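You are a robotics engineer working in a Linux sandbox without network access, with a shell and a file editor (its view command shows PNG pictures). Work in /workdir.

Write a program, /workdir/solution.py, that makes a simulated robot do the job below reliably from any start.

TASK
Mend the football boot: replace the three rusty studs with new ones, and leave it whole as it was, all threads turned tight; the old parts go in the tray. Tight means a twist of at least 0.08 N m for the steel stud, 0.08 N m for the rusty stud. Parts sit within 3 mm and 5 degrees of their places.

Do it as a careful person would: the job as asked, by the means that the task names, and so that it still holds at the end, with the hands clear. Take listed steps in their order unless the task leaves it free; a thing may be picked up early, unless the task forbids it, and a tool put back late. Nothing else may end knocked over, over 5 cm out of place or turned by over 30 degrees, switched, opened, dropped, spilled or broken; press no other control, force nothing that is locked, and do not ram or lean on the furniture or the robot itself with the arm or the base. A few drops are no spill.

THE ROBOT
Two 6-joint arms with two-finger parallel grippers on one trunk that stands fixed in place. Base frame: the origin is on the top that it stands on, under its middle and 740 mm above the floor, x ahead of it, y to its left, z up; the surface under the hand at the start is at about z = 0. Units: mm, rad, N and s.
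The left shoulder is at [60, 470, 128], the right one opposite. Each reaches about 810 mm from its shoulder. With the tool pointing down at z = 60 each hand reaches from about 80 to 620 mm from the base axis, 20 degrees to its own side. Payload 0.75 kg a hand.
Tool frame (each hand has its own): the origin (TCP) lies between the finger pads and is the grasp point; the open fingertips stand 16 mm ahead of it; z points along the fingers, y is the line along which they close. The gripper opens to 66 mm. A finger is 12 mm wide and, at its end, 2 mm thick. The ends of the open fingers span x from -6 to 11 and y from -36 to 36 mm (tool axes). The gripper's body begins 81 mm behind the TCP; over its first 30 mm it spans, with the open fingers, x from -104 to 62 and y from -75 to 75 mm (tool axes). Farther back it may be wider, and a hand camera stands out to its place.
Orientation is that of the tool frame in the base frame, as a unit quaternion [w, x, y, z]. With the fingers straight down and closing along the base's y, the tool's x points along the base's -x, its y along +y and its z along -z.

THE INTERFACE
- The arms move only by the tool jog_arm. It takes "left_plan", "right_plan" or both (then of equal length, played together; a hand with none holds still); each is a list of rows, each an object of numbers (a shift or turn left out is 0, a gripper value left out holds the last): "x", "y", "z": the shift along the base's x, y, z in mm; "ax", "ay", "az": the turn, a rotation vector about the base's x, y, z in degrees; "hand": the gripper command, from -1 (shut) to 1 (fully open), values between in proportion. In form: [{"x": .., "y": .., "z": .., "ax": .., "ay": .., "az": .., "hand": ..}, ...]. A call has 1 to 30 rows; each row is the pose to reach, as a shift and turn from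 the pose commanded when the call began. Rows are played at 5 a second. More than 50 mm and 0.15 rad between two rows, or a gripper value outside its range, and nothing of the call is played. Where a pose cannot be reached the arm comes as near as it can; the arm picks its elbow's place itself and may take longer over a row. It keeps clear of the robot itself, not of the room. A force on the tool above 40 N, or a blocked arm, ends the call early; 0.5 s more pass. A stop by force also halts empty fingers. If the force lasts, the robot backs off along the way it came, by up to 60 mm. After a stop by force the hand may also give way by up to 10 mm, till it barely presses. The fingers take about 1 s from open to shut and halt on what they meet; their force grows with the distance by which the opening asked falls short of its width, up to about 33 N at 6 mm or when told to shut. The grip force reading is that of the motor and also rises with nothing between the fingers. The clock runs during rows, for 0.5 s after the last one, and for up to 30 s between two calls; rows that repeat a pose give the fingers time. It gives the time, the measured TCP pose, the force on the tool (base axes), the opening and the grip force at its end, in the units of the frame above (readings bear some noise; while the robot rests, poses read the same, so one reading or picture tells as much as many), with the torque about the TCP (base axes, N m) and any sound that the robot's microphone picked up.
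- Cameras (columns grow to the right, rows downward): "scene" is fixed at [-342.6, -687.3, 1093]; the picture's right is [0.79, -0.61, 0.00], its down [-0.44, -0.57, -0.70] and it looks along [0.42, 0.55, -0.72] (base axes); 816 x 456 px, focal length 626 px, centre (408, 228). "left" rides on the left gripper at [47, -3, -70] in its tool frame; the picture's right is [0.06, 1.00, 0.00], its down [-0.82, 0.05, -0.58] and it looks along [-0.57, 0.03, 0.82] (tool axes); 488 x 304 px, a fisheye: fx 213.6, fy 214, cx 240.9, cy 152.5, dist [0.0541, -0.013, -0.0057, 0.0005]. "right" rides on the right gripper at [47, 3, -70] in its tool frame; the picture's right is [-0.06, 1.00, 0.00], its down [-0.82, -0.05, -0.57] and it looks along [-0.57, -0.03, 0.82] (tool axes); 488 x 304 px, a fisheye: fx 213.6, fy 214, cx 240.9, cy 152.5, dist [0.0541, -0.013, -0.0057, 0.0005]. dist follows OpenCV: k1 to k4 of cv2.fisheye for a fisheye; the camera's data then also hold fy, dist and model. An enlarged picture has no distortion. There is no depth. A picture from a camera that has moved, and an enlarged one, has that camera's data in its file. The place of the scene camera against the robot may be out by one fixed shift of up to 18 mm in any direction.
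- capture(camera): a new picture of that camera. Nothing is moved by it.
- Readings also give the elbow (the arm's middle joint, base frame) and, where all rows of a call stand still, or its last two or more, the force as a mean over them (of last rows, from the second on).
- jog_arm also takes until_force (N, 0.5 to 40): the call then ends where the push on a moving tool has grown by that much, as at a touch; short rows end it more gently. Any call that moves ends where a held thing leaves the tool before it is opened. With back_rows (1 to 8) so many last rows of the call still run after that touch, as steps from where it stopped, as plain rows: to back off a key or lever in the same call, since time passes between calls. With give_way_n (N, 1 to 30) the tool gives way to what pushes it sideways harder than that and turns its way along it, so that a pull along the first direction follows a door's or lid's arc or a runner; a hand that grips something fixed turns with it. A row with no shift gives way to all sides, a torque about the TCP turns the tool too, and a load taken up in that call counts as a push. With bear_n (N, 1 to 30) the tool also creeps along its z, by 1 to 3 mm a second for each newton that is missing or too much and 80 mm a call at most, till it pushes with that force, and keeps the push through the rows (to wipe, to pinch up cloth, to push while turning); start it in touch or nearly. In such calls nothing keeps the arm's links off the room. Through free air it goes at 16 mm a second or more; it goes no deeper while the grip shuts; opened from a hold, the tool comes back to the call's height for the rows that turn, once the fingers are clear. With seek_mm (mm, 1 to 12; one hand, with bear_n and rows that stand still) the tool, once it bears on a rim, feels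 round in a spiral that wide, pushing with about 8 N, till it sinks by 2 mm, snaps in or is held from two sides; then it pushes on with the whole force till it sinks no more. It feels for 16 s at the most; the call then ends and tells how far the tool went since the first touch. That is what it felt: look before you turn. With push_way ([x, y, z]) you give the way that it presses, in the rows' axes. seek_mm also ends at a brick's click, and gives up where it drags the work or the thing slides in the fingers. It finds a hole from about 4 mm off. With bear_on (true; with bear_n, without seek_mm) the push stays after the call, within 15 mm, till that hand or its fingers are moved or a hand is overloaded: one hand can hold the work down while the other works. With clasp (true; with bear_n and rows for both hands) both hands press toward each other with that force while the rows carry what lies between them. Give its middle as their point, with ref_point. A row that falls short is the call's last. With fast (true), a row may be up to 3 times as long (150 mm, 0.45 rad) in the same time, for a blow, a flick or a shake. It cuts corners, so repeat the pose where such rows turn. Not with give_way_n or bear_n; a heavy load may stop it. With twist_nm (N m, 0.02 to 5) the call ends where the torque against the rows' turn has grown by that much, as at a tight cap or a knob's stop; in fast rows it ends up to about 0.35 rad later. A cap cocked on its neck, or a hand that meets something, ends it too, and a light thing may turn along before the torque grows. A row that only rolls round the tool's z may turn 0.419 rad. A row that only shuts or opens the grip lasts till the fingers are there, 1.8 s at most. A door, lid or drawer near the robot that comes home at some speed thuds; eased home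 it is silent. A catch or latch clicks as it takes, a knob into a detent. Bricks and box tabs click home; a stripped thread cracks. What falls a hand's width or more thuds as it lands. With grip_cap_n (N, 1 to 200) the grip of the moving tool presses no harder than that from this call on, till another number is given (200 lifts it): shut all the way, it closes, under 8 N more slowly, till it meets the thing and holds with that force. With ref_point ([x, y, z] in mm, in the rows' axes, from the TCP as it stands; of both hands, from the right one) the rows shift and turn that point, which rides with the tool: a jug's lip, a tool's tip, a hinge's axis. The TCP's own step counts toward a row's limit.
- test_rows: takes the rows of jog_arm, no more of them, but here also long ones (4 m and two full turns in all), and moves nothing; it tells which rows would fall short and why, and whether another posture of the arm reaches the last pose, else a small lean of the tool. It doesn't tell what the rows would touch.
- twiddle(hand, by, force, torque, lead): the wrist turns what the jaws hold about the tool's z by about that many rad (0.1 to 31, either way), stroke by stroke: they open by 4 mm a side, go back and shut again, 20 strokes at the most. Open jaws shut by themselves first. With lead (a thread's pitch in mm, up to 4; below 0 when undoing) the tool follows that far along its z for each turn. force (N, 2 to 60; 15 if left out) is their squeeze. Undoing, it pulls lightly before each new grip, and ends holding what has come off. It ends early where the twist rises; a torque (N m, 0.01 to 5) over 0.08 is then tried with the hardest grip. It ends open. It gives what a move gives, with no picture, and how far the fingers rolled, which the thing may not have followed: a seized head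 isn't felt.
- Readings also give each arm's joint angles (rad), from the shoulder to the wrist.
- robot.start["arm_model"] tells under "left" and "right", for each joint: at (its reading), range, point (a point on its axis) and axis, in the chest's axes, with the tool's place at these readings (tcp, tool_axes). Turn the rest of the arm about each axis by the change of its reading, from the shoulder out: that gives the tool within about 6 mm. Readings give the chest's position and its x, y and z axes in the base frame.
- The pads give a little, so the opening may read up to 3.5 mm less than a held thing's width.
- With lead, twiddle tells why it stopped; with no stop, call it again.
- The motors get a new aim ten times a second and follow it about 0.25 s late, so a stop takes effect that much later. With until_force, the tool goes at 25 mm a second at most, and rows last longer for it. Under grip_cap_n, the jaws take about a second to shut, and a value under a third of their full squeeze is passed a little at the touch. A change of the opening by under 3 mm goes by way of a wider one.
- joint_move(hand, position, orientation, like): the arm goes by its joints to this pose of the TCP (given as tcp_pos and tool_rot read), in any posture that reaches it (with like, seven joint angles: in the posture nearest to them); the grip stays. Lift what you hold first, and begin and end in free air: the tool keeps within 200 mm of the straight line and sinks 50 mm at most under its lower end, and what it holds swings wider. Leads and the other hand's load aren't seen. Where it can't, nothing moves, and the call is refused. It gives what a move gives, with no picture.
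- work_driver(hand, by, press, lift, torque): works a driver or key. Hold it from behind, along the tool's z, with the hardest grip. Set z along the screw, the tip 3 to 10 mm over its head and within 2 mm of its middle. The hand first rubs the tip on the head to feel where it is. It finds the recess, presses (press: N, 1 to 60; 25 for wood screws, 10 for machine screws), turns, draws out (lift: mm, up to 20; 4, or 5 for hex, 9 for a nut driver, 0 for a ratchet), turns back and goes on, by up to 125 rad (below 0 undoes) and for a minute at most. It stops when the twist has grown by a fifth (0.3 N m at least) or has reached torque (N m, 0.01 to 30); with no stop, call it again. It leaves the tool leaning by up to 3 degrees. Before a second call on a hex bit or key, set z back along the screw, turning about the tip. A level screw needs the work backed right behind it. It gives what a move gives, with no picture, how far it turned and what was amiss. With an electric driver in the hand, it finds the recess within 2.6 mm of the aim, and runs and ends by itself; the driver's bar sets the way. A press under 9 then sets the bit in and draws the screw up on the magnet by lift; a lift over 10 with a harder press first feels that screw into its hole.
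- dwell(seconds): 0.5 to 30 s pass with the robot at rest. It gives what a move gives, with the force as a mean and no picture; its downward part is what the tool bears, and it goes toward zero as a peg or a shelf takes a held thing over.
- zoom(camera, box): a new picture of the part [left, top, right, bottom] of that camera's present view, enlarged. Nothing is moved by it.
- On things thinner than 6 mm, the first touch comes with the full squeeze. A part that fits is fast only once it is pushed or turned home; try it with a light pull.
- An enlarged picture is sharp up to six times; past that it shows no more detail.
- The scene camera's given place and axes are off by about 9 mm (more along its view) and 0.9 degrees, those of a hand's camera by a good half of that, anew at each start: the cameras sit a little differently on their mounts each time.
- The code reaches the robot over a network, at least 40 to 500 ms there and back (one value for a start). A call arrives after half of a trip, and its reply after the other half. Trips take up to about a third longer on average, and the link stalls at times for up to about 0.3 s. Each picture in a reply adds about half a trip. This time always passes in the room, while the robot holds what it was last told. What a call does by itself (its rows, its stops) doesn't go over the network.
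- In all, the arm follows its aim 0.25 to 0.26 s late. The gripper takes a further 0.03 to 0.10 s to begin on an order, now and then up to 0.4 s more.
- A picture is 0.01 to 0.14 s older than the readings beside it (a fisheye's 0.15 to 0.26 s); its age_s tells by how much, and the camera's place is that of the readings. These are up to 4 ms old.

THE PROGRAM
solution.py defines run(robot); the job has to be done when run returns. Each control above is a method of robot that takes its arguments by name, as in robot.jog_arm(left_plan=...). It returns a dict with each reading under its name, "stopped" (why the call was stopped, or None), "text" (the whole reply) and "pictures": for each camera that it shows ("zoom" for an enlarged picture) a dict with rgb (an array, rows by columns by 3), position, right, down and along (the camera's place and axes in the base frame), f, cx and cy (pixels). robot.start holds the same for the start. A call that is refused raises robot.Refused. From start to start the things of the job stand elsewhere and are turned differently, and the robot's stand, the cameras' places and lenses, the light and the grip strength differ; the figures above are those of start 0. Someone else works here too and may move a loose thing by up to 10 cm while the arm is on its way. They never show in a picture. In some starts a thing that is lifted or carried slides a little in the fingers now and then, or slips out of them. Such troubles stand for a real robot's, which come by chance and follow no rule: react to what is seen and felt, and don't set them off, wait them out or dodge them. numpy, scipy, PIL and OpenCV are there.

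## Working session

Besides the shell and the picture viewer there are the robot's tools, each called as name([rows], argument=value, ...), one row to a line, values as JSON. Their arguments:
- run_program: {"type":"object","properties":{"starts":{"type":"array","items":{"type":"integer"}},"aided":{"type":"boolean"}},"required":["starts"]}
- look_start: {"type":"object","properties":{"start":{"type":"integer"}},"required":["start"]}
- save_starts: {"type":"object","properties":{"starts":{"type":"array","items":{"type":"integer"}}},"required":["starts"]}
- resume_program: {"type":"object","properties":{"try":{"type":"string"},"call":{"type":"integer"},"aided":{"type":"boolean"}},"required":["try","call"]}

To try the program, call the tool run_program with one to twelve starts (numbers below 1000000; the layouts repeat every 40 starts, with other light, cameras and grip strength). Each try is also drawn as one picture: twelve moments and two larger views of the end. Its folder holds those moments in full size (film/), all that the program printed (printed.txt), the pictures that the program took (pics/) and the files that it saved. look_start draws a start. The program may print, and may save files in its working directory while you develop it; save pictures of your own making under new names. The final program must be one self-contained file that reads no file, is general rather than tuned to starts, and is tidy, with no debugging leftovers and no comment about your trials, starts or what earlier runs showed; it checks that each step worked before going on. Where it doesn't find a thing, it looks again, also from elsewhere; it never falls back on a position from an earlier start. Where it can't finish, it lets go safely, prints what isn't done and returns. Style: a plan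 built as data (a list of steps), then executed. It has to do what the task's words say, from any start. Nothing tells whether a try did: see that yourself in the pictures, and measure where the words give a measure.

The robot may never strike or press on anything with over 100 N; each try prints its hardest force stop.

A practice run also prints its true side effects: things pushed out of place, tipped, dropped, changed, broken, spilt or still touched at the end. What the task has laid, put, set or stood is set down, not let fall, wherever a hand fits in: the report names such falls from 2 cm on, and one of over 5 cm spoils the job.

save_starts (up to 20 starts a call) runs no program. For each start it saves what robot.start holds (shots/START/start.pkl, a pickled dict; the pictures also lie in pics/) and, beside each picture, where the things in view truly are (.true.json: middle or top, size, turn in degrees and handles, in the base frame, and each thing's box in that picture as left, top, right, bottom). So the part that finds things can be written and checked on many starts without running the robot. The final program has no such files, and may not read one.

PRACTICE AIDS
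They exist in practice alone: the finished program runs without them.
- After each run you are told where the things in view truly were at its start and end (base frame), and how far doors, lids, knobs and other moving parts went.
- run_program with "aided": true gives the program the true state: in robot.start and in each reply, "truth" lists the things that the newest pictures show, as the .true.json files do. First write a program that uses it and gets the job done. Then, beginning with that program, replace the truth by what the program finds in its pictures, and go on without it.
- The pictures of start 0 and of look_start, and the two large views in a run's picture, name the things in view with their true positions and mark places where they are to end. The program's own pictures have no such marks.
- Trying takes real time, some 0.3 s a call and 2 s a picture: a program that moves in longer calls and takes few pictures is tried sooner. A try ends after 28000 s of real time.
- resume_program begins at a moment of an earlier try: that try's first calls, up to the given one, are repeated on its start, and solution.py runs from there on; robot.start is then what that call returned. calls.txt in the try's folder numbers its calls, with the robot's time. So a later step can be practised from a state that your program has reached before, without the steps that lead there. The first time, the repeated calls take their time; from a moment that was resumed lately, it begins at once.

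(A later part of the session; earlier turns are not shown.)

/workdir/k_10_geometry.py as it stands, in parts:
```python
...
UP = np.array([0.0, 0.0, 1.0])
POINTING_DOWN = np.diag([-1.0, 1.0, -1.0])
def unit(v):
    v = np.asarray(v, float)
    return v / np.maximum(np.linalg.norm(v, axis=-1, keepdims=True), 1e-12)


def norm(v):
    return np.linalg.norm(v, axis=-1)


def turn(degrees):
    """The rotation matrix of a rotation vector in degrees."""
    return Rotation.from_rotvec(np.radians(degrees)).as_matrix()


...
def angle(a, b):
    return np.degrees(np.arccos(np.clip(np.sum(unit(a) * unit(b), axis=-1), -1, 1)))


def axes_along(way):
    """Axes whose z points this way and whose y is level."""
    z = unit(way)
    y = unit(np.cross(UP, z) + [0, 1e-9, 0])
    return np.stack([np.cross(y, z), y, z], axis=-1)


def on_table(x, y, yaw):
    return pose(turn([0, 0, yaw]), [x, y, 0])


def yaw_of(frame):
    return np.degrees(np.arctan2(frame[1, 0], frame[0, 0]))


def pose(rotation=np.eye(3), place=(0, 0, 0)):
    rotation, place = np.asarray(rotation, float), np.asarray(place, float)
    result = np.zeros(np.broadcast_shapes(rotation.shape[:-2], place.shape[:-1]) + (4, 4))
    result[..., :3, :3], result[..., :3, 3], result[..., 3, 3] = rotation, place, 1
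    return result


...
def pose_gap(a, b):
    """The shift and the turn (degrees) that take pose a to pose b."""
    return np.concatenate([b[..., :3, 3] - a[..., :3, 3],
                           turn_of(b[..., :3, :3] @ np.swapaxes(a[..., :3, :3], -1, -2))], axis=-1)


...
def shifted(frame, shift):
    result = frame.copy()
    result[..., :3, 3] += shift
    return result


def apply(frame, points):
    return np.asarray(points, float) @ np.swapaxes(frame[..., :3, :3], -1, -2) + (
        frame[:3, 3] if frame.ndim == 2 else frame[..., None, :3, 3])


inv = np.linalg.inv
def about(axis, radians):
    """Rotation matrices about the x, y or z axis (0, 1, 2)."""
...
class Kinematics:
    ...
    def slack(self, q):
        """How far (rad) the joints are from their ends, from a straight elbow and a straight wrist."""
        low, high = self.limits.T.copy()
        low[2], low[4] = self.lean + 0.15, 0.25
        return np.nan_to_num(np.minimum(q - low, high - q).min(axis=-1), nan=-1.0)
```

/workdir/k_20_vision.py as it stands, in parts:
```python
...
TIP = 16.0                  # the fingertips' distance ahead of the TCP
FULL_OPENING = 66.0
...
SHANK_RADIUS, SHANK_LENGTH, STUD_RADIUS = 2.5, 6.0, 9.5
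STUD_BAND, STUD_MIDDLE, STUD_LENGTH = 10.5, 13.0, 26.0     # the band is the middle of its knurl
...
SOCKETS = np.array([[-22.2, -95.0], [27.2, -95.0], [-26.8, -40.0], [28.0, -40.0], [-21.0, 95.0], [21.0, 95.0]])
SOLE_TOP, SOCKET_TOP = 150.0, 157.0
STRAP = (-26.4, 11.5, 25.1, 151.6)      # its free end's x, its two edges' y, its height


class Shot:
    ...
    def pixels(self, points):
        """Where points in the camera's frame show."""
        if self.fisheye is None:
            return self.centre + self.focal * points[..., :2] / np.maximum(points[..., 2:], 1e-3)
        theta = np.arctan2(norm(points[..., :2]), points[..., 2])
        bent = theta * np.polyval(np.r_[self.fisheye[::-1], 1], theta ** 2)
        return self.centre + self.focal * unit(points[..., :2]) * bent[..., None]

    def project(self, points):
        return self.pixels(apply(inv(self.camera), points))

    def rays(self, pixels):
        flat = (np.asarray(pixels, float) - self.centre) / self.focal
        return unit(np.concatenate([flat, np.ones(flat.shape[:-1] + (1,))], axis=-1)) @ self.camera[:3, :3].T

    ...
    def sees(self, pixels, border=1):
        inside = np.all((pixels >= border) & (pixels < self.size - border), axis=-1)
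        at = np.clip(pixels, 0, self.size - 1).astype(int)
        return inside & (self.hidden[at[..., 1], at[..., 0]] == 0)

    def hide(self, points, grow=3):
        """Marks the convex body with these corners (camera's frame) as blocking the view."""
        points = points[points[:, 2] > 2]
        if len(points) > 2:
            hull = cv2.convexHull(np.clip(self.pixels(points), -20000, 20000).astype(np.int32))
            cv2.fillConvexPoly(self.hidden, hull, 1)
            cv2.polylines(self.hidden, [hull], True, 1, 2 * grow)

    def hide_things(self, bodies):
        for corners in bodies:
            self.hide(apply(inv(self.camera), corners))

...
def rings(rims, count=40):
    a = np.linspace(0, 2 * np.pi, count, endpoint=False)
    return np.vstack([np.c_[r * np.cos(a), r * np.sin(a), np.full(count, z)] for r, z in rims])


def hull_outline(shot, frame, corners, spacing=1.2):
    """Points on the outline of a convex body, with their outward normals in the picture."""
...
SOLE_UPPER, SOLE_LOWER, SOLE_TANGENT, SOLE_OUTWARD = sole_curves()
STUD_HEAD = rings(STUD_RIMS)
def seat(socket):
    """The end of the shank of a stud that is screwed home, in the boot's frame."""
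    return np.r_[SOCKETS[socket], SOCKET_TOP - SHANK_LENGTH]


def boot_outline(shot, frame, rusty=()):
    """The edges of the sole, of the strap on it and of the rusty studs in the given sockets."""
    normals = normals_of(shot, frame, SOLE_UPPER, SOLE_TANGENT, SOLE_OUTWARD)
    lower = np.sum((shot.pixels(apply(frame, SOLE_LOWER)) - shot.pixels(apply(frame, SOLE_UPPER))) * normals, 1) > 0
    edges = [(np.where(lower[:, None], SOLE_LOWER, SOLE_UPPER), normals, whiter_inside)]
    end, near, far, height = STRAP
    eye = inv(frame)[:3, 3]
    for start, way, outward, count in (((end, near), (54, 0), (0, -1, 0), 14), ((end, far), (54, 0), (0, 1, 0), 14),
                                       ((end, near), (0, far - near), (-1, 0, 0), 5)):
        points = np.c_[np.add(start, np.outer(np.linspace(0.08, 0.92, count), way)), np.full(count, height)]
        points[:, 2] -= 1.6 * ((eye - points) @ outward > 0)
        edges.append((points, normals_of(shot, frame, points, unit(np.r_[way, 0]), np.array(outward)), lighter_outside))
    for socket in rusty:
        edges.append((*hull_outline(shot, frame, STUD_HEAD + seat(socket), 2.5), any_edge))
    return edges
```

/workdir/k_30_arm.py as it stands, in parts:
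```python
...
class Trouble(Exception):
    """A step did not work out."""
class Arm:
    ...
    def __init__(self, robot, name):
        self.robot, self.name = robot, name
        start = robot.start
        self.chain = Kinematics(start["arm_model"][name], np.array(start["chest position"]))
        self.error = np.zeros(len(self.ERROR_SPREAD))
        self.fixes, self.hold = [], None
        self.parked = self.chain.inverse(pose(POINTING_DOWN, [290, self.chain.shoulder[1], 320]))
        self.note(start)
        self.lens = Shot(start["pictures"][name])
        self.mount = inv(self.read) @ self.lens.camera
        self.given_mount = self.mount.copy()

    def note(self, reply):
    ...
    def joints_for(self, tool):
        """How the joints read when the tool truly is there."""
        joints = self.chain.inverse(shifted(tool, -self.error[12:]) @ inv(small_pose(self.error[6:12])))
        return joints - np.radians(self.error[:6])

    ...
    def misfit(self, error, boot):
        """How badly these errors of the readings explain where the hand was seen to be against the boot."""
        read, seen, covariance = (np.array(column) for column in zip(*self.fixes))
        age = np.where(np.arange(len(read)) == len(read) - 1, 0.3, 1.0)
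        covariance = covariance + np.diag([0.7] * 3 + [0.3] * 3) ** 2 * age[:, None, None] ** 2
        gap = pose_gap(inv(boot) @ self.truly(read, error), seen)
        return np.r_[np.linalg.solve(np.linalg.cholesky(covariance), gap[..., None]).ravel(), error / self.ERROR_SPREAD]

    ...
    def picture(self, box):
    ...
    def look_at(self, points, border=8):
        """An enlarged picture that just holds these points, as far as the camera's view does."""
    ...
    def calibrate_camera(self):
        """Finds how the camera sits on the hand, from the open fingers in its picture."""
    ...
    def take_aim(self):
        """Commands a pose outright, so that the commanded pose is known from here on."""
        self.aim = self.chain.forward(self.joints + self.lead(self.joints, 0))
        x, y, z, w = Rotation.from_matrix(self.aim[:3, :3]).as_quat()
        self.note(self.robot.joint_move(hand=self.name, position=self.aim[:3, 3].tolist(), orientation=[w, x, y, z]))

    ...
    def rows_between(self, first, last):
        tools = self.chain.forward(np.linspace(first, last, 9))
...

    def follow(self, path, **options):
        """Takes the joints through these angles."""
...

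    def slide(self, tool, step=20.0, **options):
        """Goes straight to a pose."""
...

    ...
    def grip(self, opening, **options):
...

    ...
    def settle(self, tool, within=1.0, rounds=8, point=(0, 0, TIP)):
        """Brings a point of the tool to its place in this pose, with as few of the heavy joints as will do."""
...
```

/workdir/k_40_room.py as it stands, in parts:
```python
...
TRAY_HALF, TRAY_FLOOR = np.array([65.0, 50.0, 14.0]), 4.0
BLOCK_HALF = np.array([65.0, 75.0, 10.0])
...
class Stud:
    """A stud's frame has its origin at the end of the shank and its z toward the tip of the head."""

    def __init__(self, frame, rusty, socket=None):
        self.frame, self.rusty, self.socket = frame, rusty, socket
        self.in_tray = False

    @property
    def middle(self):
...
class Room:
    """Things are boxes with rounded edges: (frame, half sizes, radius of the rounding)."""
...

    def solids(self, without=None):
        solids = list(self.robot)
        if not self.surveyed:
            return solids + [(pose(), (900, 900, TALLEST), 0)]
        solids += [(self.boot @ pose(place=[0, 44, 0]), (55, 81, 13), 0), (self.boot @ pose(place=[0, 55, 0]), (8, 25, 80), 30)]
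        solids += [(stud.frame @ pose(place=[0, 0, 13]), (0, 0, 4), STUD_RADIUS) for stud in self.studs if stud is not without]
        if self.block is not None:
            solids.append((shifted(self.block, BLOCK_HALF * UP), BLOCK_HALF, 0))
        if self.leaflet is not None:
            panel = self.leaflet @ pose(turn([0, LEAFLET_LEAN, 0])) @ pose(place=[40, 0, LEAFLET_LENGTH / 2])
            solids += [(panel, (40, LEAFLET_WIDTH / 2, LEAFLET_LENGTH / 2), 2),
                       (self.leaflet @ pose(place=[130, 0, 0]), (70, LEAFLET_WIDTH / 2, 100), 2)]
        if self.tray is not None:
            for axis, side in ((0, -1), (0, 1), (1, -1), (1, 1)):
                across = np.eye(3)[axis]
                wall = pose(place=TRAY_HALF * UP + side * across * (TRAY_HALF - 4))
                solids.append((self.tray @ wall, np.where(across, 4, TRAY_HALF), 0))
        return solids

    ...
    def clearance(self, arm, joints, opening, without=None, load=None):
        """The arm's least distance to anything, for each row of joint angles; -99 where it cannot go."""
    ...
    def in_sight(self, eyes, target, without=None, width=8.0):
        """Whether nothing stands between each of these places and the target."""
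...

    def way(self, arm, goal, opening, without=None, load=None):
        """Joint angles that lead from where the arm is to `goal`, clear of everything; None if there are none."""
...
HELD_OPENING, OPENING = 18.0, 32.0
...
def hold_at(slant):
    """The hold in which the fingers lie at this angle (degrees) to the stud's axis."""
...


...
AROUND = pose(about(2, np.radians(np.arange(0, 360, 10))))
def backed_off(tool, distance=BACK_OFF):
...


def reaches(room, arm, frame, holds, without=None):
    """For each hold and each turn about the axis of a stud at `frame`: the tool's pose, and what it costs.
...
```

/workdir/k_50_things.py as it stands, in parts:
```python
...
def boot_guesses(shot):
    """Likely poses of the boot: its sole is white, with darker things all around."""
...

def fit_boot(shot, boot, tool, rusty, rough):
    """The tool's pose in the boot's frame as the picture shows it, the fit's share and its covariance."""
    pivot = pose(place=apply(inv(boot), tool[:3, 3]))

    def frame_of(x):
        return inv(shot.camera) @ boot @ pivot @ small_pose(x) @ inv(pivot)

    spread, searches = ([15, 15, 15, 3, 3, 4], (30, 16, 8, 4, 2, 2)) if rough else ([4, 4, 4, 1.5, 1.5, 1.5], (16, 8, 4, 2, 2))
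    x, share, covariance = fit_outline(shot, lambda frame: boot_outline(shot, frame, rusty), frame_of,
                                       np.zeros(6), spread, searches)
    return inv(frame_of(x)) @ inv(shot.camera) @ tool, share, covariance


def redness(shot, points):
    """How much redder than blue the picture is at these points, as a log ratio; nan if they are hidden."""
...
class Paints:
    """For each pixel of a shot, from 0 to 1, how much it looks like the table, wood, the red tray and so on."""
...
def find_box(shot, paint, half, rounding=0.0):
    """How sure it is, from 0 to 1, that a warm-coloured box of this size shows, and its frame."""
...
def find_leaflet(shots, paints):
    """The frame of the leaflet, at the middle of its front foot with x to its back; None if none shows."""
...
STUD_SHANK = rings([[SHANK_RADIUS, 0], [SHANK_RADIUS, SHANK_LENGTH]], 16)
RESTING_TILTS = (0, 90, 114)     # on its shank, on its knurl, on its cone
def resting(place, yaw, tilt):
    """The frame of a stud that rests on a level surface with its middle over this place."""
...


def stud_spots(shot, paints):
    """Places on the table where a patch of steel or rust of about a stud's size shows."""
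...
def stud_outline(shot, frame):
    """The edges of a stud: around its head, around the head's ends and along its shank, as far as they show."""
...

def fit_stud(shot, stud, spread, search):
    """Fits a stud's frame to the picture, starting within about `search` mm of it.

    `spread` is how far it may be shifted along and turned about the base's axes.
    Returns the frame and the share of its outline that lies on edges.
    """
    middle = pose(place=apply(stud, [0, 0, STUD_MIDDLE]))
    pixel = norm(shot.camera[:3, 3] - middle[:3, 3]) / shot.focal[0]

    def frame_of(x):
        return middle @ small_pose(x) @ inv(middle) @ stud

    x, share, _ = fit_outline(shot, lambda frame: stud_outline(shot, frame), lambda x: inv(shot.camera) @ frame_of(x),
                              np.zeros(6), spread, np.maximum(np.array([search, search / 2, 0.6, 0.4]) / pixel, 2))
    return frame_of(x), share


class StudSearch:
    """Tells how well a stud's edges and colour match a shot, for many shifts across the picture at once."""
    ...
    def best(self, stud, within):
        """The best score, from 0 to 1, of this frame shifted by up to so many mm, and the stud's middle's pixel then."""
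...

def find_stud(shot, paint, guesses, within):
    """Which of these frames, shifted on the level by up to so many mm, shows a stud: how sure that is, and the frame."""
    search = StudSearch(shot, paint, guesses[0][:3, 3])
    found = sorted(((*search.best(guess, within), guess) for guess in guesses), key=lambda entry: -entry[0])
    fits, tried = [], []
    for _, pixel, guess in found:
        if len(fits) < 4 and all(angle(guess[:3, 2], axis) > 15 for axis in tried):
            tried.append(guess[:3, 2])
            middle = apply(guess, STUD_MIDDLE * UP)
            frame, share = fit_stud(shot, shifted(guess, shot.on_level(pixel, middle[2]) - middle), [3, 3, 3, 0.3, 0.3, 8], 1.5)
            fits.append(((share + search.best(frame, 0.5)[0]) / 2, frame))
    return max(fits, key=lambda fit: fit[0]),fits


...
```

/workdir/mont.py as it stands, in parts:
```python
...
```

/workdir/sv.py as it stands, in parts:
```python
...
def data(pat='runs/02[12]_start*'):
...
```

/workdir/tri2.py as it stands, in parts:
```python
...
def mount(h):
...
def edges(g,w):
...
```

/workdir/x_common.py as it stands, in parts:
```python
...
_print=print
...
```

View /workdir/v/a.png

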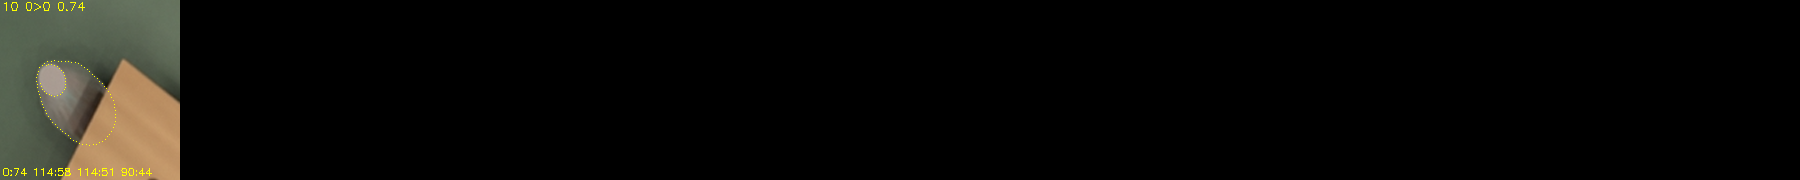

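```bash
cd /workdir
python3 - <<'E'
s=open('k_50_things.py').read()
s=s.replace('''def fit_stud(shot, stud, spread, search):
    """Fits a stud's frame to the picture, starting within about `search` mm of it.

    `spread` is how far it may be shifted along and turned about the base's axes.
    Returns the frame and the share of its outline that lies on edges.
    """
    middle = pose(place=apply(stud, [0, 0, STUD_MIDDLE]))''','''def fit_stud(shot, stud, axes, spread, search=1.5):
    """Fits a stud's frame to the picture, starting within about `search` mm of it.

    `spread` is how far it may be shifted along and turned about these axes.
    Returns the frame and the share of its outline that lies on edges.
    """
    middle = pose(axes, apply(stud, STUD_MIDDLE * UP))''')
i=s.index('def find_stud')
s=s[:i]+'''def find_stud(shot, paint, guesses, within, axes=np.eye(3), spread=(3, 3, 3, 0.3, 0.3, 8), plane=UP):
    """Which of these frames, shifted by up to so many mm in a plane, shows a stud: how sure that is, and the frame."""
    search = StudSearch(shot, paint, guesses[0][:3, 3])
    found = sorted(((*search.best(guess, within), guess) for guess in guesses), key=lambda entry: -entry[0])
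    fits, tried = [], []
    for _, pixel, guess in found:
        if len(fits) < 4 and all(angle(guess[:3, 2], axis) > 12 for axis in tried):
            tried.append(guess[:3, 2])
            to_middle, ray = apply(guess, STUD_MIDDLE * UP) - shot.camera[:3, 3], shot.rays(pixel)
            across = ray if plane is None else plane
            frame, share = fit_stud(shot, shifted(guess, ray * (to_middle @ across) / (ray @ across) - to_middle), axes, spread)
            fits.append(((share + search.best(frame, 0.8)[0]) / 2, frame))
    return max(fits, key=lambda fit: fit[0])


def all_restings(place):
    return [resting(place, yaw, tilt) for tilt in RESTING_TILTS for yaw in range(0, 360, 10 if tilt else 360)]
'''
s=s.replace('''def fit_boot(shot, boot, tool, rusty, rough):''','''def fit_boot(shot, boot, tool, rough, tight=(), bare=()):''').replace("boot_outline(shot, frame, rusty), frame_of","boot_outline(shot, frame, tight, bare), frame_of")
open('k_50_things.py','w').write(s)

s=open('k_20_vision.py').read()
s=s.replace('''def boot_outline(shot, frame, rusty=()):
    """The edges of the sole, of the strap on it and of the rusty studs in the given sockets."""''','''def boot_outline(shot, frame, tight, bare):
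    """The edges of the sole, of the strap on it, of the tight studs and of the sockets that are bare."""''')
s=s.replace('''    for socket in rusty:
        edges.append((*hull_outline(shot, frame, STUD_HEAD + seat(socket), 2.5), any_edge))
''','''    for socket in tight:
        edges.append((*hull_outline(shot, frame, STUD_HEAD + seat(socket), 2.5), any_edge))
    for socket in bare:
        for radius in (BOSS_RADIUS, SINK_RADIUS):
            edges.append((*hull_outline(shot, frame, rings([[radius, SHANK_LENGTH]]) + seat(socket), 0.8), any_edge))
''')
s=s.replace("SOLE_TOP, SOCKET_TOP = 150.0, 157.0\n","SOLE_TOP, SOCKET_TOP = 150.0, 157.0\nBOSS_RADIUS, SINK_RADIUS, THREAD_LENGTH = 10.0, 4.25, 5.0\n")
open('k_20_vision.py','w').write(s)

s=open('k_10_geometry.py').read()
s=s.replace('''def on_table(''','''def tilting(a, b):
    """The least rotation that turns the direction a to b."""
    return turn(unit(np.cross(a, b)) * angle(a, b))


def on_table(''')
open('k_10_geometry.py','w').write(s)

s=open('k_40_room.py').read()
s=s.replace('''    def __init__(self, frame, rusty, socket=None):
        self.frame, self.rusty, self.socket = frame, rusty, socket
        self.in_tray = False
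''','''    def __init__(self, frame, rusty, socket=None):
        self.frame, self.rusty, self.socket = frame, rusty, socket
        self.threaded = self.tight = socket is not None
        self.in_tray = False
''')
s=s.replace('''        solids += [(stud.frame @''','''        solids += [(self.boot @ pose(place=[*socket, SOCKET_TOP - 4]), (5, 5, 0), 4) for socket in SOCKETS]
        solids += [(stud.frame @''')
s=s.replace('''    def solids(self''','''    def stud_in(self, socket):
        return next((stud for stud in self.studs if stud.socket == socket), None)

    def bare_sockets(self):
        return [socket for socket in range(len(SOCKETS)) if self.stud_in(socket) is None]

    def standing_in(self, socket, height=THREAD_LENGTH, boot=None):
        """The frame of a stud that stands so far out of a socket; left to itself it stands loose on the thread."""
        return (self.boot if boot is None else boot) @ pose(place=seat(socket) + height * UP)

    def solids(self''')
s+='''

def lined_up(tool, hold, frame):
    """The tool's pose, turned as little as may be from `tool`, that puts the stud it holds so on the frame's z axis."""
    axes = tilting((tool @ hold)[:3, 2], frame[:3, 2]) @ tool[:3, :3]
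    return pose(axes, frame[:3, 3] - axes @ hold[:3, 3])


def slant_of(hold):
    return np.degrees(np.arctan2(-hold[..., 0, 2], -hold[..., 2, 2]))
'''
open('k_40_room.py','w').write(s)
E
cat > k_60_look.py <<'E'


# ---------------------------------------------------------------------------------------------
# Moving about and looking around.
# ---------------------------------------------------------------------------------------------

SURE = 0.66      # the least score at which a stud counts as seen


def eyes_around(target, distances, leans):
    """Places for a camera, at these distances from the target and these angles from straight above."""
    ways = [turn([0, 0, yaw]) @ turn([0, lean, 0]) @ UP for lean in leans for yaw in range(0, 360, 30 if lean else 360)]
    return np.array([target + distance * way for distance in distances for way in ways])


class Lookout:
    """The two arms and what is known of the table. One arm is out at a time, the other one waits aside."""

    def __init__(self, robot):
        self.arms = [Arm(robot, "right"), Arm(robot, "left")]
        self.room = Room([arm.chain.shoulder for arm in self.arms])
        self.out = list(self.arms)
        self.sureness = {"tray": 0.0, "block": 0.0}

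    # -- moving

    def travel(self, arm, joints, without=None):
        """Takes an arm to these joint angles through free air."""
        for other in [other for other in self.out if other is not arm]:
            self.park(other)
        self.out = [arm]
        self.go(arm, joints, without)

    def go(self, arm, joints, without=None):
        stops = self.room.way(arm, joints, arm.opening, without, arm.hold)
        if stops is None:
            raise Trouble(f"the {arm.name} arm finds no free way")
        path = [q for a, b in zip(stops, stops[1:]) for q in np.linspace(a, b, arm.rows_between(a, b) + 1)[1:]]
        if not arm.follow(path):
            raise Trouble(f"the {arm.name} arm was stopped: {arm.reply['stopped']}")

    def park(self, arm):
        self.go(arm, arm.parked)
        self.out = [other for other in self.out if other is not arm]

    def viewpoint(self, arm, target, eyes, costs=0.0, without=None):
        """The cheapest joint angles that put the camera at one of `eyes`, with the target clear of the fingers."""
        axes = axes_along(target - eyes)[:, None] @ AROUND[::2, :3, :3] @ turn([0, 19 if arm.hold is None else 28, 0])
        joints = arm.joints_for(pose(axes, eyes[:, None] - axes @ arm.mount[:3, 3]))
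        cost = norm((joints - arm.joints) * [0.3, 0.3, 0.3, 0.3, 0.3, 0.15]) + 0.5 * np.abs(joints[..., 3])
        cost = np.where(arm.chain.slack(joints) > 0.08, cost + np.reshape(costs, (-1, 1)), np.inf)
        if self.room.surveyed and target[2] < SOLE_TOP:
            cost[~self.room.in_sight(eyes, target, without)] = np.inf
        joints, cost = joints.reshape(-1, 6), cost.ravel()
        order = np.argsort(cost)[:np.isfinite(cost).sum()]
        for first in range(0, len(order), 100):
            some = order[first:first + 100]
            free = some[self.room.clearance(arm, joints[some], FULL_OPENING, load=arm.hold) > 15]
            if len(free):
                return joints[free[0]]
        return None

    def look_from(self, arm, target, eye, without=None):
        """Aims an arm's camera at the target, from `eye` or as near to it as it gets."""
        shifts = np.stack(np.meshgrid(*[np.arange(-135, 136, 45)] * 2, [0, 25, 50]), axis=-1).reshape(-1, 3)
        joints = self.viewpoint(arm, np.asarray(target, float), np.add(eye, shifts), norm(shifts) / 40, without)
        if joints is not None:
            self.travel(arm, joints)
        return joints is not None

    def mask(self, shot, arm, boot=None, without=None):
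        """Marks what the held stud and, if given, the boot at this frame hide."""
        if arm.hold is not None:
            shot.hide_things([apply(arm.tool @ arm.hold, part) for part in (STUD_HEAD, STUD_SHANK)])
        if boot is not None:
            shot.hide_things([apply(boot, np.vstack([SOLE_UPPER, SOLE_LOWER]))])
            shot.hide_things([apply(stud.frame, STUD_HEAD) for stud in self.room.studs if stud.socket is not None])
        return shot

    # -- the boot, which also shows each arm what its readings are off by

    def fix(self, arm, points=SOLE_UPPER, rough=False):
        """Looks at these points of the boot and corrects the arm's idea of where it is.

        Returns the shot, and where the boot then lies by that arm's reckoning.
        """
        room = self.room
        shot = self.mask(arm.look_at(apply(room.boot, points), 25 if rough else 8), arm)
        tight = [stud.socket for stud in room.studs if stud.tight and stud.rusty]
        seen, share, covariance = fit_boot(shot, room.boot, arm.tool, rough, tight, room.bare_sockets() if room.studs else ())
        DBG('fix', arm, shot, seen, share, covariance, tight, room)
        if share < 0.5:
            return None, None
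        arm.fixes.append((arm.read, seen, covariance))
        arm.error = least_squares(arm.misfit, arm.error, loss="soft_l1", args=(room.boot,)).x
        shot.camera = arm.tool @ arm.mount
        return shot, arm.tool @ inv(seen)

    def ready(self):
        for arm in self.arms:
            arm.take_aim()
            arm.grip(FULL_OPENING)
            self.park(arm)
        for arm in self.arms:
            for x, y in ((None, None), (330, 380), (250, 300), (380, 470)):
                if x is not None:
                    self.look_from(arm, [x, -arm.chain.sign * y, 0], [x, -arm.chain.sign * y, 385])
                if arm.calibrate_camera():
                    break
            else:
                raise Trouble(f"the {arm.name} camera did not make out its fingers")

    def find_boot(self):
        arm = self.arms[0]
        for x, y in ((220, 0), (280, -60), (160, -60), (240, 120), (240, -200)):
            if not self.look_from(arm, [x + 10, y + 20, SOLE_TOP], [x, y - 70, 420]):
                continue
            shot = arm.picture([94, 2, 394, 302])
            for guess in boot_guesses(shot):
                seen, share, _ = fit_boot(shot, guess, arm.tool, True)
                found = arm.tool @ inv(seen)
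                if share > 0.75:
                    self.room.boot = on_table(*apply(found, [0, 0, SOLE_TOP])[:2], yaw_of(found))
                    return
        raise Trouble("the boot was not found")

    def learn_arms(self):
        """Views the boot from several sides with each arm, and settles where it is and what is rusty."""
        room, reds = self.room, []
        middle = apply(room.boot, [0, 0, SOLE_TOP])
        for arm in self.arms:
            for x, y in ((0, 60), (-110, 110), (90, 130), (-20, 200), (0, -20), (60, 60), (-60, 40)):
                if len(arm.fixes) < 4 and self.look_from(arm, middle, np.r_[middle[:2] + [x, -arm.chain.sign * y], 385]):
                    shot, boot = self.fix(arm, rough=len(arm.fixes) < 2)
                    if shot is not None:
                        reds.append([redness(shot, apply(boot, seat(k) + rings([[2, 21]], 8))) for k in range(len(SOCKETS))])
            if len(arm.fixes) < 2:
                raise Trouble(f"the {arm.name} camera did not make out the boot")
        count = len(Arm.ERROR_SPREAD)
        x = np.r_[self.arms[0].error, self.arms[1].error, room.boot[:2, 3], yaw_of(room.boot)]
        x = least_squares(lambda x: np.concatenate([arm.misfit(x[k * count:(k + 1) * count], on_table(*x[-3:]))
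                                                    for k, arm in enumerate(self.arms)]), x, loss="soft_l1").x
        self.arms[0].error, self.arms[1].error, room.boot = x[:count], x[count:-3], on_table(*x[-3:])
        red = np.nanmedian(reds, axis=0)
        room.studs = [Stud(room.standing_in(k, 0), red[k] > np.nanmin(red) + 0.5, k) for k in range(len(SOCKETS))]

    # -- the table

    def lying_about(self):
        return [stud for stud in self.room.studs if stud.socket is None and not stud.in_tray]

    def close_look(self, arm, place, rusty, within, guesses=None):
        """Enlarges a place on the table; the frame of the stud that rests there, or None."""
        shot = self.mask(arm.look_at(place + STUD_MIDDLE * UP + rings([[within + 22, 0]], 8), 0), arm, self.room.boot)
        if not shot.sees(shot.project(place + STUD_MIDDLE * UP), 20):
            return None
        paints = Paints(shot, 1.5)
        sure, frame = find_stud(shot, paints.rust if rusty else paints.grey, guesses or all_restings(place), within)
        DBG('stud', arm, shot, sure, frame)
        return frame if sure > SURE else None

    def scan(self, arm):
        """Takes in the tray, the block and the loose studs that the camera has before it."""
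        room = self.room
        shot = self.mask(arm.picture([114, 0, 374, 260]), arm, room.boot)
        paints, eye = Paints(shot), shot.camera[:3, 3]
        for name, paint, half, rounding in (("tray", paints.red, TRAY_HALF, 12), ("block", paints.wood, BLOCK_HALF, 0)):
            sure, frame = find_box(shot, paint, half, rounding)
            if sure > min(self.sureness[name], 0.7) and sure > 0.25:
                self.sureness[name] = sure
                setattr(room, name, on_table(*frame[:2, 3], yaw_of(frame)))
        spots = [(place, rusty) for place, rusty in stud_spots(shot, paints) if angle(eye - place, UP) < 40]
        for stud in self.lying_about():
            in_view = shot.sees(shot.project(stud.middle + rings([[18, 0]], 8)), 8).all() and angle(eye - stud.middle, UP) < 30
            if in_view and room.in_sight(eye[None], stud.middle, stud)[0]:
                if all(norm(place - stud.middle) > 14 for place, _ in spots):
                    spots.append((stud.middle, stud.rusty))
                    room.studs.remove(stud)
        for place, rusty in spots:
            if all(norm(place - stud.middle) > 14 for stud in room.studs):
                frame = self.close_look(arm, place * [1, 1, 0], rusty, 8)
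                if frame is not None and all(norm(apply(frame, STUD_MIDDLE * UP) - stud.middle) > 14 for stud in room.studs):
                    room.studs.append(Stud(frame, rusty))
        return shot, paints

    def survey(self):
        """Looks over the whole table from above."""
        room, (x, y) = self.room, self.room.boot[:2, 3]
        right, left = self.arms
        views = []
        for arm, x, y in ((left, x - 110, 230), (left, x + 100, 230), (right, x + 100, y - 20), (right, x - 100, y - 20),
                          (right, 150, -230), (right, 340, -250), (right, 230, -420)):
            if self.look_from(arm, [x, y, 0], [x, y, 385]):
                views.append(self.scan(arm))
        room.leaflet = find_leaflet(*zip(*views))
        room.surveyed = True
E
cat > k_70_hands.py <<'E'


# ---------------------------------------------------------------------------------------------
# Handling studs.
# ---------------------------------------------------------------------------------------------

STROKE = 5.6            # rad of the last joint
TURNING_HEIGHT = 161.3  # of the fingertips, which so stay above the socket's boss
HOVER = 30.0


class Hands(Lookout):

    def holds_stud(self, arm):
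        return 15.0 < arm.opening < 19.8

    def socket_fix(self, arm, socket):
        """Where the boot lies by the arm's reckoning, from a look at this socket and its surroundings."""
        _, boot = self.fix(arm, seat(socket) + rings([[55, 0]], 12))
        if boot is None:
            raise Trouble("the sole was not made out from near")
        return boot

    def see_held(self, arm):
        """Finds how the stud sits in the fingers."""
        tool, hold = arm.tool, arm.hold
        shot = arm.look_at(apply(tool, apply(hold, STUD_MIDDLE * UP) + np.vstack([22 * np.eye(3), -22 * np.eye(3)])), 0)
        paints, band = Paints(shot, 1.5), pose(place=apply(hold, STUD_BAND * UP))
        guesses = [tool @ band @ pose(turn([0, slant, 0])) @ inv(band) @ hold for slant in range(-30, 31, 5)]
        sure, frame = find_stud(shot, paints.rust if arm.stud.rusty else paints.grey, guesses, 5, tool[:3, :3],
                                (2, 0.5, 2, 1.5, 6, 1.5), None)
        DBG('held', arm, shot, sure, frame)
        if sure < 0.55:
            raise Trouble("the stud in the fingers was not made out")
        arm.hold = inv(tool) @ frame

    def take(self, arm, stud, hold):
        self.room.studs.remove(stud)
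        arm.stud, arm.hold = stud, hold
        stud.socket, stud.threaded, stud.tight = None, False, False

    def leave(self, arm, frame, socket=None):
        stud, arm.stud, arm.hold = arm.stud, None, None
        stud.frame, stud.socket = frame, socket
        self.room.studs.append(stud)
        return stud

    def pick(self, arm, stud, hold):
        """Picks a loose stud off the table or out of a socket."""
        room = self.room
        tools, cost = reaches(room, arm, stud.frame, hold[None], stud)
        if not np.isfinite(cost).any():
            raise Trouble("the stud cannot be reached")
        tool = tools[0, cost[0].argmin()]
        arm.grip(OPENING)
        self.travel(arm, arm.joints_for(backed_off(tool)))
        if stud.socket is None:
            place = stud.middle * [1, 1, 0]
            frame = self.close_look(arm, place, stud.rusty, 12)
            if frame is None:
                raise Trouble("the stud is not where it was")
        else:
            frame = room.standing_in(stud.socket, boot=self.socket_fix(arm, stud.socket))
        tool = lined_up(tool, hold, frame)
        arm.slide(backed_off(tool, 22))
        arm.slide(tool, 10)
        arm.settle(tool)
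        DBG('at', arm, 'before grip', tool)
        arm.grip(0)
        DBG('at', arm, 'gripped', tool)
        if not self.holds_stud(arm):
            raise Trouble("the fingers missed the stud")
        self.take(arm, stud, inv(arm.tool) @ frame)
        arm.slide(shifted(arm.tool, HOVER * UP), 10)
        self.see_held(arm)

    def put_in(self, arm, socket):
        """Stands the held stud in a socket, on the start of its thread."""
        room = self.room
        tools, cost = reaches(room, arm, room.standing_in(socket), arm.hold[None])
        if not np.isfinite(cost).any():
            raise Trouble("the socket cannot be reached")
        self.travel(arm, arm.joints_for(shifted(tools[0, cost[0].argmin()], HOVER * UP)))
        for height in (12, 4):
            self.see_held(arm)
            boot = self.socket_fix(arm, socket)
            tool = lined_up(arm.tool, arm.hold, room.standing_in(socket, THREAD_LENGTH + height, boot))
            arm.slide(tool, 10)
            arm.settle(tool, 0.8, point=arm.hold[:3, 3])
            DBG('at', arm, 'above', tool)
        arm.slide(shifted(tool, -7 * UP), 3)
        DBG('at', arm, 'pressed', shifted(tool, -4 * UP))
        self.see_held(arm)
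        boot = self.socket_fix(arm, socket)
        DBG('off', arm, apply(inv(room.standing_in(socket, boot=boot)), (arm.tool @ arm.hold)[:3, 3]))
        arm.take_aim()
        arm.grip(OPENING)
        self.leave(arm, room.standing_in(socket), socket)
        DBG('at', arm, 'released', tool)
        arm.slide(backed_off(arm.tool), 10)
        DBG('at', arm, 'backed', tool)

    def turning_pose(self, arm, frame, last_joint):
        """The tool upright over a stud's frame, its fingertips at the frame's origin, with the last joint so."""
        tool = frame @ pose(POINTING_DOWN) @ pose(place=[0, 0, -TIP])
        roll = arm.chain.sign * (last_joint - arm.joints_for(tool)[5])
        return tool @ pose(about(2, roll)) @ pose(place=[-0.6, 0, 0])

    def come_to_turn(self, arm, socket, last_joint):
        """Sets the open fingers about a socket's stud, from straight above."""
        room, height = self.room, TURNING_HEIGHT - seat(socket)[2]
        arm.grip(OPENING)
        self.travel(arm, arm.joints_for(backed_off(self.turning_pose(arm, room.standing_in(socket, height), last_joint))))
        frame = room.standing_in(socket, height, self.socket_fix(arm, socket))
        tool = self.turning_pose(arm, pose(place=frame[:3, 3]), last_joint)
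        arm.slide(backed_off(tool, 22))
        arm.slide(tool, 10)
        arm.settle(tool)
        return tool

    def unscrew(self, arm, socket):
        """Turns a stud out and lifts it off."""
        stud, start = self.room.stud_in(socket), arm.chain.sign * STROKE / 2
        tool = self.come_to_turn(arm, socket, start)
        stud.tight = False
        for stroke in range(12):
            arm.grip(0)
            DBG('at', arm, 'gripped', tool)
            if not self.holds_stud(arm):
                raise Trouble("the fingers did not get the stud")
            arm.roll(-STROKE)
            if stroke >= 5:
                low = arm.tool
                arm.slide(shifted(low, 9 * UP), 3)
                DBG('at', arm, 'pulled', low)
                if arm.tool[2, 3] > low[2, 3] + 6 and self.holds_stud(arm):
                    self.take(arm, stud, inv(low) @ self.room.standing_in(socket))
                    arm.slide(shifted(low, HOVER * UP), 10)
                    return self.see_held(arm)
                arm.take_aim()
            arm.grip(OPENING)
            arm.roll(STROKE)
            arm.settle(tool, 1.5)
        raise Trouble("the stud does not come out")

    def screw_in(self, arm, socket):
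        """Turns a stud home and tight."""
        stud, start = self.room.stud_in(socket), -arm.chain.sign * STROKE / 2
        tool = self.come_to_turn(arm, socket, start)
        for stroke in range(12):
            arm.grip(0)
            DBG('at', arm, 'gripped', tool)
            if not self.holds_stud(arm):
                raise Trouble("the fingers did not get the stud")
            arm.slide(shifted(arm.tool, -2 * UP))
            seated = not arm.roll(STROKE, twist_nm=0.15)
            DBG('at', arm, 'rolled', tool)
            if seated:
                arm.take_aim()
                arm.roll(min(0.7, 3.1 - arm.chain.sign * arm.joints[5]), 0.2)
                DBG('at', arm, 'tightened', tool)
            arm.take_aim()
            arm.grip(OPENING)
            if seated:
                stud.threaded = stud.tight = True
                stud.frame = self.room.standing_in(socket, 0)
                arm.slide(backed_off(arm.tool), 10)
                return
            arm.roll(arm.chain.sign * (start - arm.joints[5]))
            arm.settle(tool, 1.5)
        raise Trouble("the stud does not get tight")
E
sed -i 's/self.fixes, self.hold = \[\], None/self.fixes, self.stud, self.hold = [], None, None/' k_30_arm.py
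cat > x_dbg.py <<'E'

import pickle,os,time,traceback
np.set_printoptions(precision=1,suppress=True,linewidth=220)
_log=open('log.txt','w');_print=print;_n=[0];_shots=[]
def P(*a): _print(*a,file=_log,flush=True)
class Spy:
    def __init__(s,robot): s._r=robot;s.start=robot.start;s.Refused=robot.Refused;s.n=0;s.truth=[];s.time=0
    def __getattr__(s,k):
        f=getattr(s._r,k)
        def g(**kw):
            r=f(**kw);s.n+=1;s.truth=r.get('truth',s.truth);s.time=r.get('time',s.time)
            ex=[l for l in r['text'].split('\n') if l and not l.startswith(('left','right','chest','time','truth'))]
            if k!='zoom' and (r.get('stopped') or ex): P('   !',s.n,k,r.get('stopped'),[e[:150] for e in ex])
            return r
        return g
def near_truth(arm,p,r=45):
    return [(t['name'][0],t['centre'],t['yaw'],t['tilt']) for t in arm.robot.truth if 'stud' in t['name'] and norm(np.array(t['centre'])-p)<r]
def keep(kind,im):
    _n[0]+=1;os.makedirs('d',exist_ok=True);cv2.imwrite('d/%03d_%s.jpg'%(_n[0],kind),im,[1,92]);return _n[0]
def dots(im,shot,frame,edges,k):
    for pts,_,_ in edges:
        for p in shot.pixels(apply(frame,pts)):
            if shot.sees(p): cv2.circle(im,(int(p[0]*k),int(p[1]*k)),0,(0,255,255) if k==1 else (0,0,255),-1)
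def DBG(kind,arm,*a):
    head='%d t%.0f %s %s'%(arm.robot.n,arm.robot.time,arm.name[0],kind)
    if kind=='fix':
        shot,seen,share,cov,tight,room=a;f=inv(seen@arm.mount);im=shot.rgb[...,::-1].copy()
        dots(im,shot,f,boot_outline(shot,f,tight,room.bare_sockets() if room.studs else ()),1);n=keep(kind,im)
        P(head,'#%d'%n,'%.2f'%share,pose_gap(arm.tool,room.boot@seen),np.sqrt(np.diag(cov)).round(2).tolist())
        _shots.append((n,kind,dict(shot.__dict__),dict(seen=seen,tool=arm.tool,mount=arm.mount,boot=room.boot,hold=arm.hold,tight=tight,bare=room.bare_sockets(),truth=arm.robot.truth)))
    elif kind in('stud','held'):
        shot,sure,frame=a;f=inv(shot.camera)@frame;im=shot.rgb[...,::-1].copy();dots(im,shot,f,stud_outline(shot,f),1);n=keep(kind,im);m=apply(frame,[0,0,13]);h=inv(arm.tool)@frame
        P(head,'#%d'%n,'%.2f'%sure,m,'tilt %.1f'%angle(frame[:3,2],UP),*(['band',apply(h,[0,0,10.5]),'slant %.1f side %.1f'%(slant_of(h),np.degrees(h[1,2]))] if kind=='held' else []),near_truth(arm,m,25))
        _shots.append((n,kind,dict(shot.__dict__),dict(frame=frame,tool=arm.tool,mount=arm.mount,hold=arm.hold,truth=arm.robot.truth)))
    elif kind=='at':
        tag,tool=a;T=arm.tool;p=pose(place=[0,0,TIP])
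        P(head,tag,pose_gap(tool@p,T@p)[:3],'q7 %.2f w %.1f'%(arm.joints[5],arm.opening),'F',arm.force,'Mz %.2f'%(arm.moment@T[:3,2]),near_truth(arm,apply(T,[0,0,TIP]),30))
    else: P(head,*a)
def dump(): pickle.dump(_shots,open('shots.pkl','wb'))
def save(b,tag):
    st=dict(b.__dict__);keepers=[(a,a.robot) for a in b.arms]
    for a in b.arms: a.robot=None;a.reply={k:v for k,v in a.reply.items() if k!='pictures'}
    open(tag+'.pkl','wb').write(pickle.dumps(_plain(st)))
    for a,r in keepers: a.robot=r
    P('SAVED',tag,keepers[0][1].n)
def _plain(o,memo=None):
    memo={} if memo is None else memo
    if id(o) in memo: return memo[id(o)]
    if type(o).__name__ in('Arm','Room','Stud','Shot','Kinematics'):
        d=memo[id(o)]={'__c':type(o).__name__};d.update({k:_plain(v,memo) for k,v in o.__dict__.items()});return d
    if isinstance(o,dict): return {k:_plain(v,memo) for k,v in o.items()}
    if isinstance(o,list): return [_plain(v,memo) for v in o]
    return o
def _rich(o,memo):
    if id(o) in memo: return memo[id(o)]
    if isinstance(o,dict) and '__c' in o:
        c=globals()[o['__c']];x=memo[id(o)]=c.__new__(c);x.__dict__.update({k:_rich(v,memo) for k,v in o.items() if k!='__c'});return x
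    if isinstance(o,dict): return {k:_rich(v,memo) for k,v in o.items()}
    if isinstance(o,list): return [_rich(v,memo) for v in o]
    return o
def load(cls,robot,f):
    b=cls.__new__(cls);b.__dict__.update(_rich(pickle.load(open(f,'rb')),{}))
    for a in b.arms:
        a.robot=robot
        if robot is not None: a.note(robot.start);a.take_aim()
    return b
E
cat > x_3.py <<'E'
def run(robot):
    robot=Spy(robot)
    try:
        b=Hands(robot);b.ready();b.find_boot();b.learn_arms();b.survey();room=b.room;save(b,'s0')
        P([(s.middle,s.rusty) for s in b.lying_about()],room.tray[:2,3],room.block[:2,3],room.leaflet[:2,3])
        r,l=b.arms
        b.unscrew(r,2);save(b,'s1')
        b.put_in(r,2);save(b,'s2')
        for slant,arm in((30,l),(-45,l),(45,r),(0,r)):
            try: b.pick(arm,room.stud_in(2),hold_at(slant))
            except Trouble as e: P('TROUBLE',e);continue
            b.put_in(arm,2)
        b.screw_in(r,2)
        s=b.lying_about()[0];b.pick(r,s,hold_at(0))
    except Exception: P(traceback.format_exc())
    dump()
E
python3 build.py x_dbg.py x_3.py
```

```text
(no output)
```

run_program(starts=[0], aided=true)

```text
start 0: the program ran to its end; ended at 82 s after 55 calls; force stops 0; side effects: none; picture: runs/023_start0/film.png
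truly, at the start (base frame, mm): steel stud middle [169.0, 110.0, 164.0], turned -90.0 degrees; steel stud middle [245.0, -118.0, 13.0], turned 5.0 degrees; steel stud middle [97.0, -140.0, 13.0], turned -70.0 degrees; steel stud middle [218.0, -25.0, 164.0], turned -90.0 degrees; steel stud middle [168.0, -80.0, 164.0], turned -90.0 degrees; steel stud middle [266.0, -153.0, 13.0], turned -178.0 degrees; rusty stud middle [211.0, 110.0, 164.0], turned -90.0 degrees; rusty stud middle [163.0, -25.0, 164.0], turned -90.0 degrees; rusty stud middle [217.0, -80.0, 164.0], turned -90.0 degrees; scrap tray top [240.0, 240.0, 4.0], turned 160.0 degrees; leaflet middle [430.0, -102.0, 133.0], turned -83.0 degrees; tray middle [240.0, 240.0, 14.0], turned 160.0 degrees
truly, at the end (base frame, mm): steel stud middle [169.0, 110.0, 164.0], turned -90.0 degrees; steel stud middle [245.0, -118.0, 13.0], turned 5.0 degrees; steel stud middle [97.0, -140.0, 13.0], turned -70.0 degrees; steel stud middle [218.0, -25.0, 164.0], turned -90.0 degrees; steel stud middle [168.0, -80.0, 164.0], turned -90.0 degrees; steel stud middle [266.0, -153.0, 13.0], turned -178.0 degrees; rusty stud middle [211.0, 110.0, 164.0], turned -90.0 degrees; rusty stud middle [163.0, -25.0, 164.0], turned -90.0 degrees; rusty stud middle [217.0, -80.0, 164.0], turned -90.0 degrees; scrap tray top [240.0, 240.0, 4.0], turned 160.0 degrees; leaflet middle [430.0, -102.0, 133.0], turned -83.0 degrees; tray middle [240.0, 240.0, 14.0], turned 160.0 degrees
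```

```bash
cd /workdir && cut -c1-230 runs/023_start0/log.txt | head -120
```

```text
13 t20 r fix #1 0.88 [-7.6 -1.3  3.3  1.2 -2.1  0.4] [4.3, 1.11, 0.71, 0.31, 1.44, 0.15]
15 t23 r fix #2 0.84 [-16.5   6.4   3.7  -0.8  -2.   -0. ] [2.16, 1.25, 1.69, 0.31, 0.74, 0.2]
17 t27 r fix #3 0.74 [-2.  -5.2 -0.7  0.7 -2.8  0.2] [2.04, 1.16, 1.4, 0.3, 0.65, 0.14]
19 t30 r fix #4 0.77 [-2.3  1.  -0.  -1.3  0.6  0.2] [2.3, 1.05, 1.01, 0.28, 0.66, 0.11]
22 t38 l fix #5 0.89 [-6.4 -6.8 -0.3 -0.4 -0.6 -1.6] [4.18, 1.03, 0.64, 0.3, 1.39, 0.14]
24 t41 l fix #6 0.83 [-3.7 -0.7 -2.7  0.7 -1.4 -0.7] [2.16, 1.15, 1.33, 0.28, 0.69, 0.17]
26 t44 l fix #7 0.81 [ 1.3 -2.2 -1.8 -0.   1.2  0.5] [1.75, 0.83, 0.96, 0.23, 0.54, 0.12]
28 t46 l fix #8 0.82 [ 0.4 -1.6 -0.3  0.1 -0.2 -0.7] [2.09, 0.71, 0.92, 0.22, 0.62, 0.1]
36 t59 r stud #9 0.98 [ 252.2 -118.2   13.8] tilt 0.1 [('s', [245.0, -118.0, 13.0], 5.0, 0)]
37 t59 r stud #10 0.97 [ 273.5 -152.9   14.1] tilt 0.1 [('s', [266.0, -153.0, 13.0], -178.0, 0)]
40 t62 r stud #11 0.98 [ 102.2 -138.4   14.4] tilt 0.0 [('s', [97.0, -140.0, 13.0], -70.0, 0)]
47 t70 r stud #12 0.24 [ 138.4 -205.2    9.9] tilt 90.0 []
48 t70 r stud #13 0.25 [ 135.8 -250.     9.6] tilt 90.0 []
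SAVED s0 48
[(array([ 252.2, -118.2,   13.8]), False), (array([ 273.5, -152.9,   14.1]), False), (array([ 102.2, -138.4,   14.4]), False)] [245.1 240.6] [ 223.3 -262.8] [ 339.9 -110.3]
51 t78 r fix #14 0.63 [ 0.9 -3.   6.4  1.  -1.2 -0.8] [0.71, 0.53, 0.38, 0.48, 0.62, 0.24]
55 t82 r at gripped [ 2.2  1.1 -0.2] q7 2.80 w 20.5 F [2.2 3.1 0.2] Mz 0.01 [('r', [163.0, -25.0, 164.0], -90.0, 0)]
Traceback (most recent call last):
  File "solution.py", line 1543, in run
    b.unscrew(r,2);save(b,'s1')
    ~~~~~~~~~^^^^^
  File "solution.py", line 1429, in unscrew
    raise Trouble("the fingers did not get the stud")
<run_path>.Trouble: the fingers did not get the stud
```

```bash
cd /workdir && python3 mont.py v/a.png 3 1.3 runs/023_start0/d/014* runs/023_start0/d/004* runs/023_start0/d/008*
```

```text
(no output)
```

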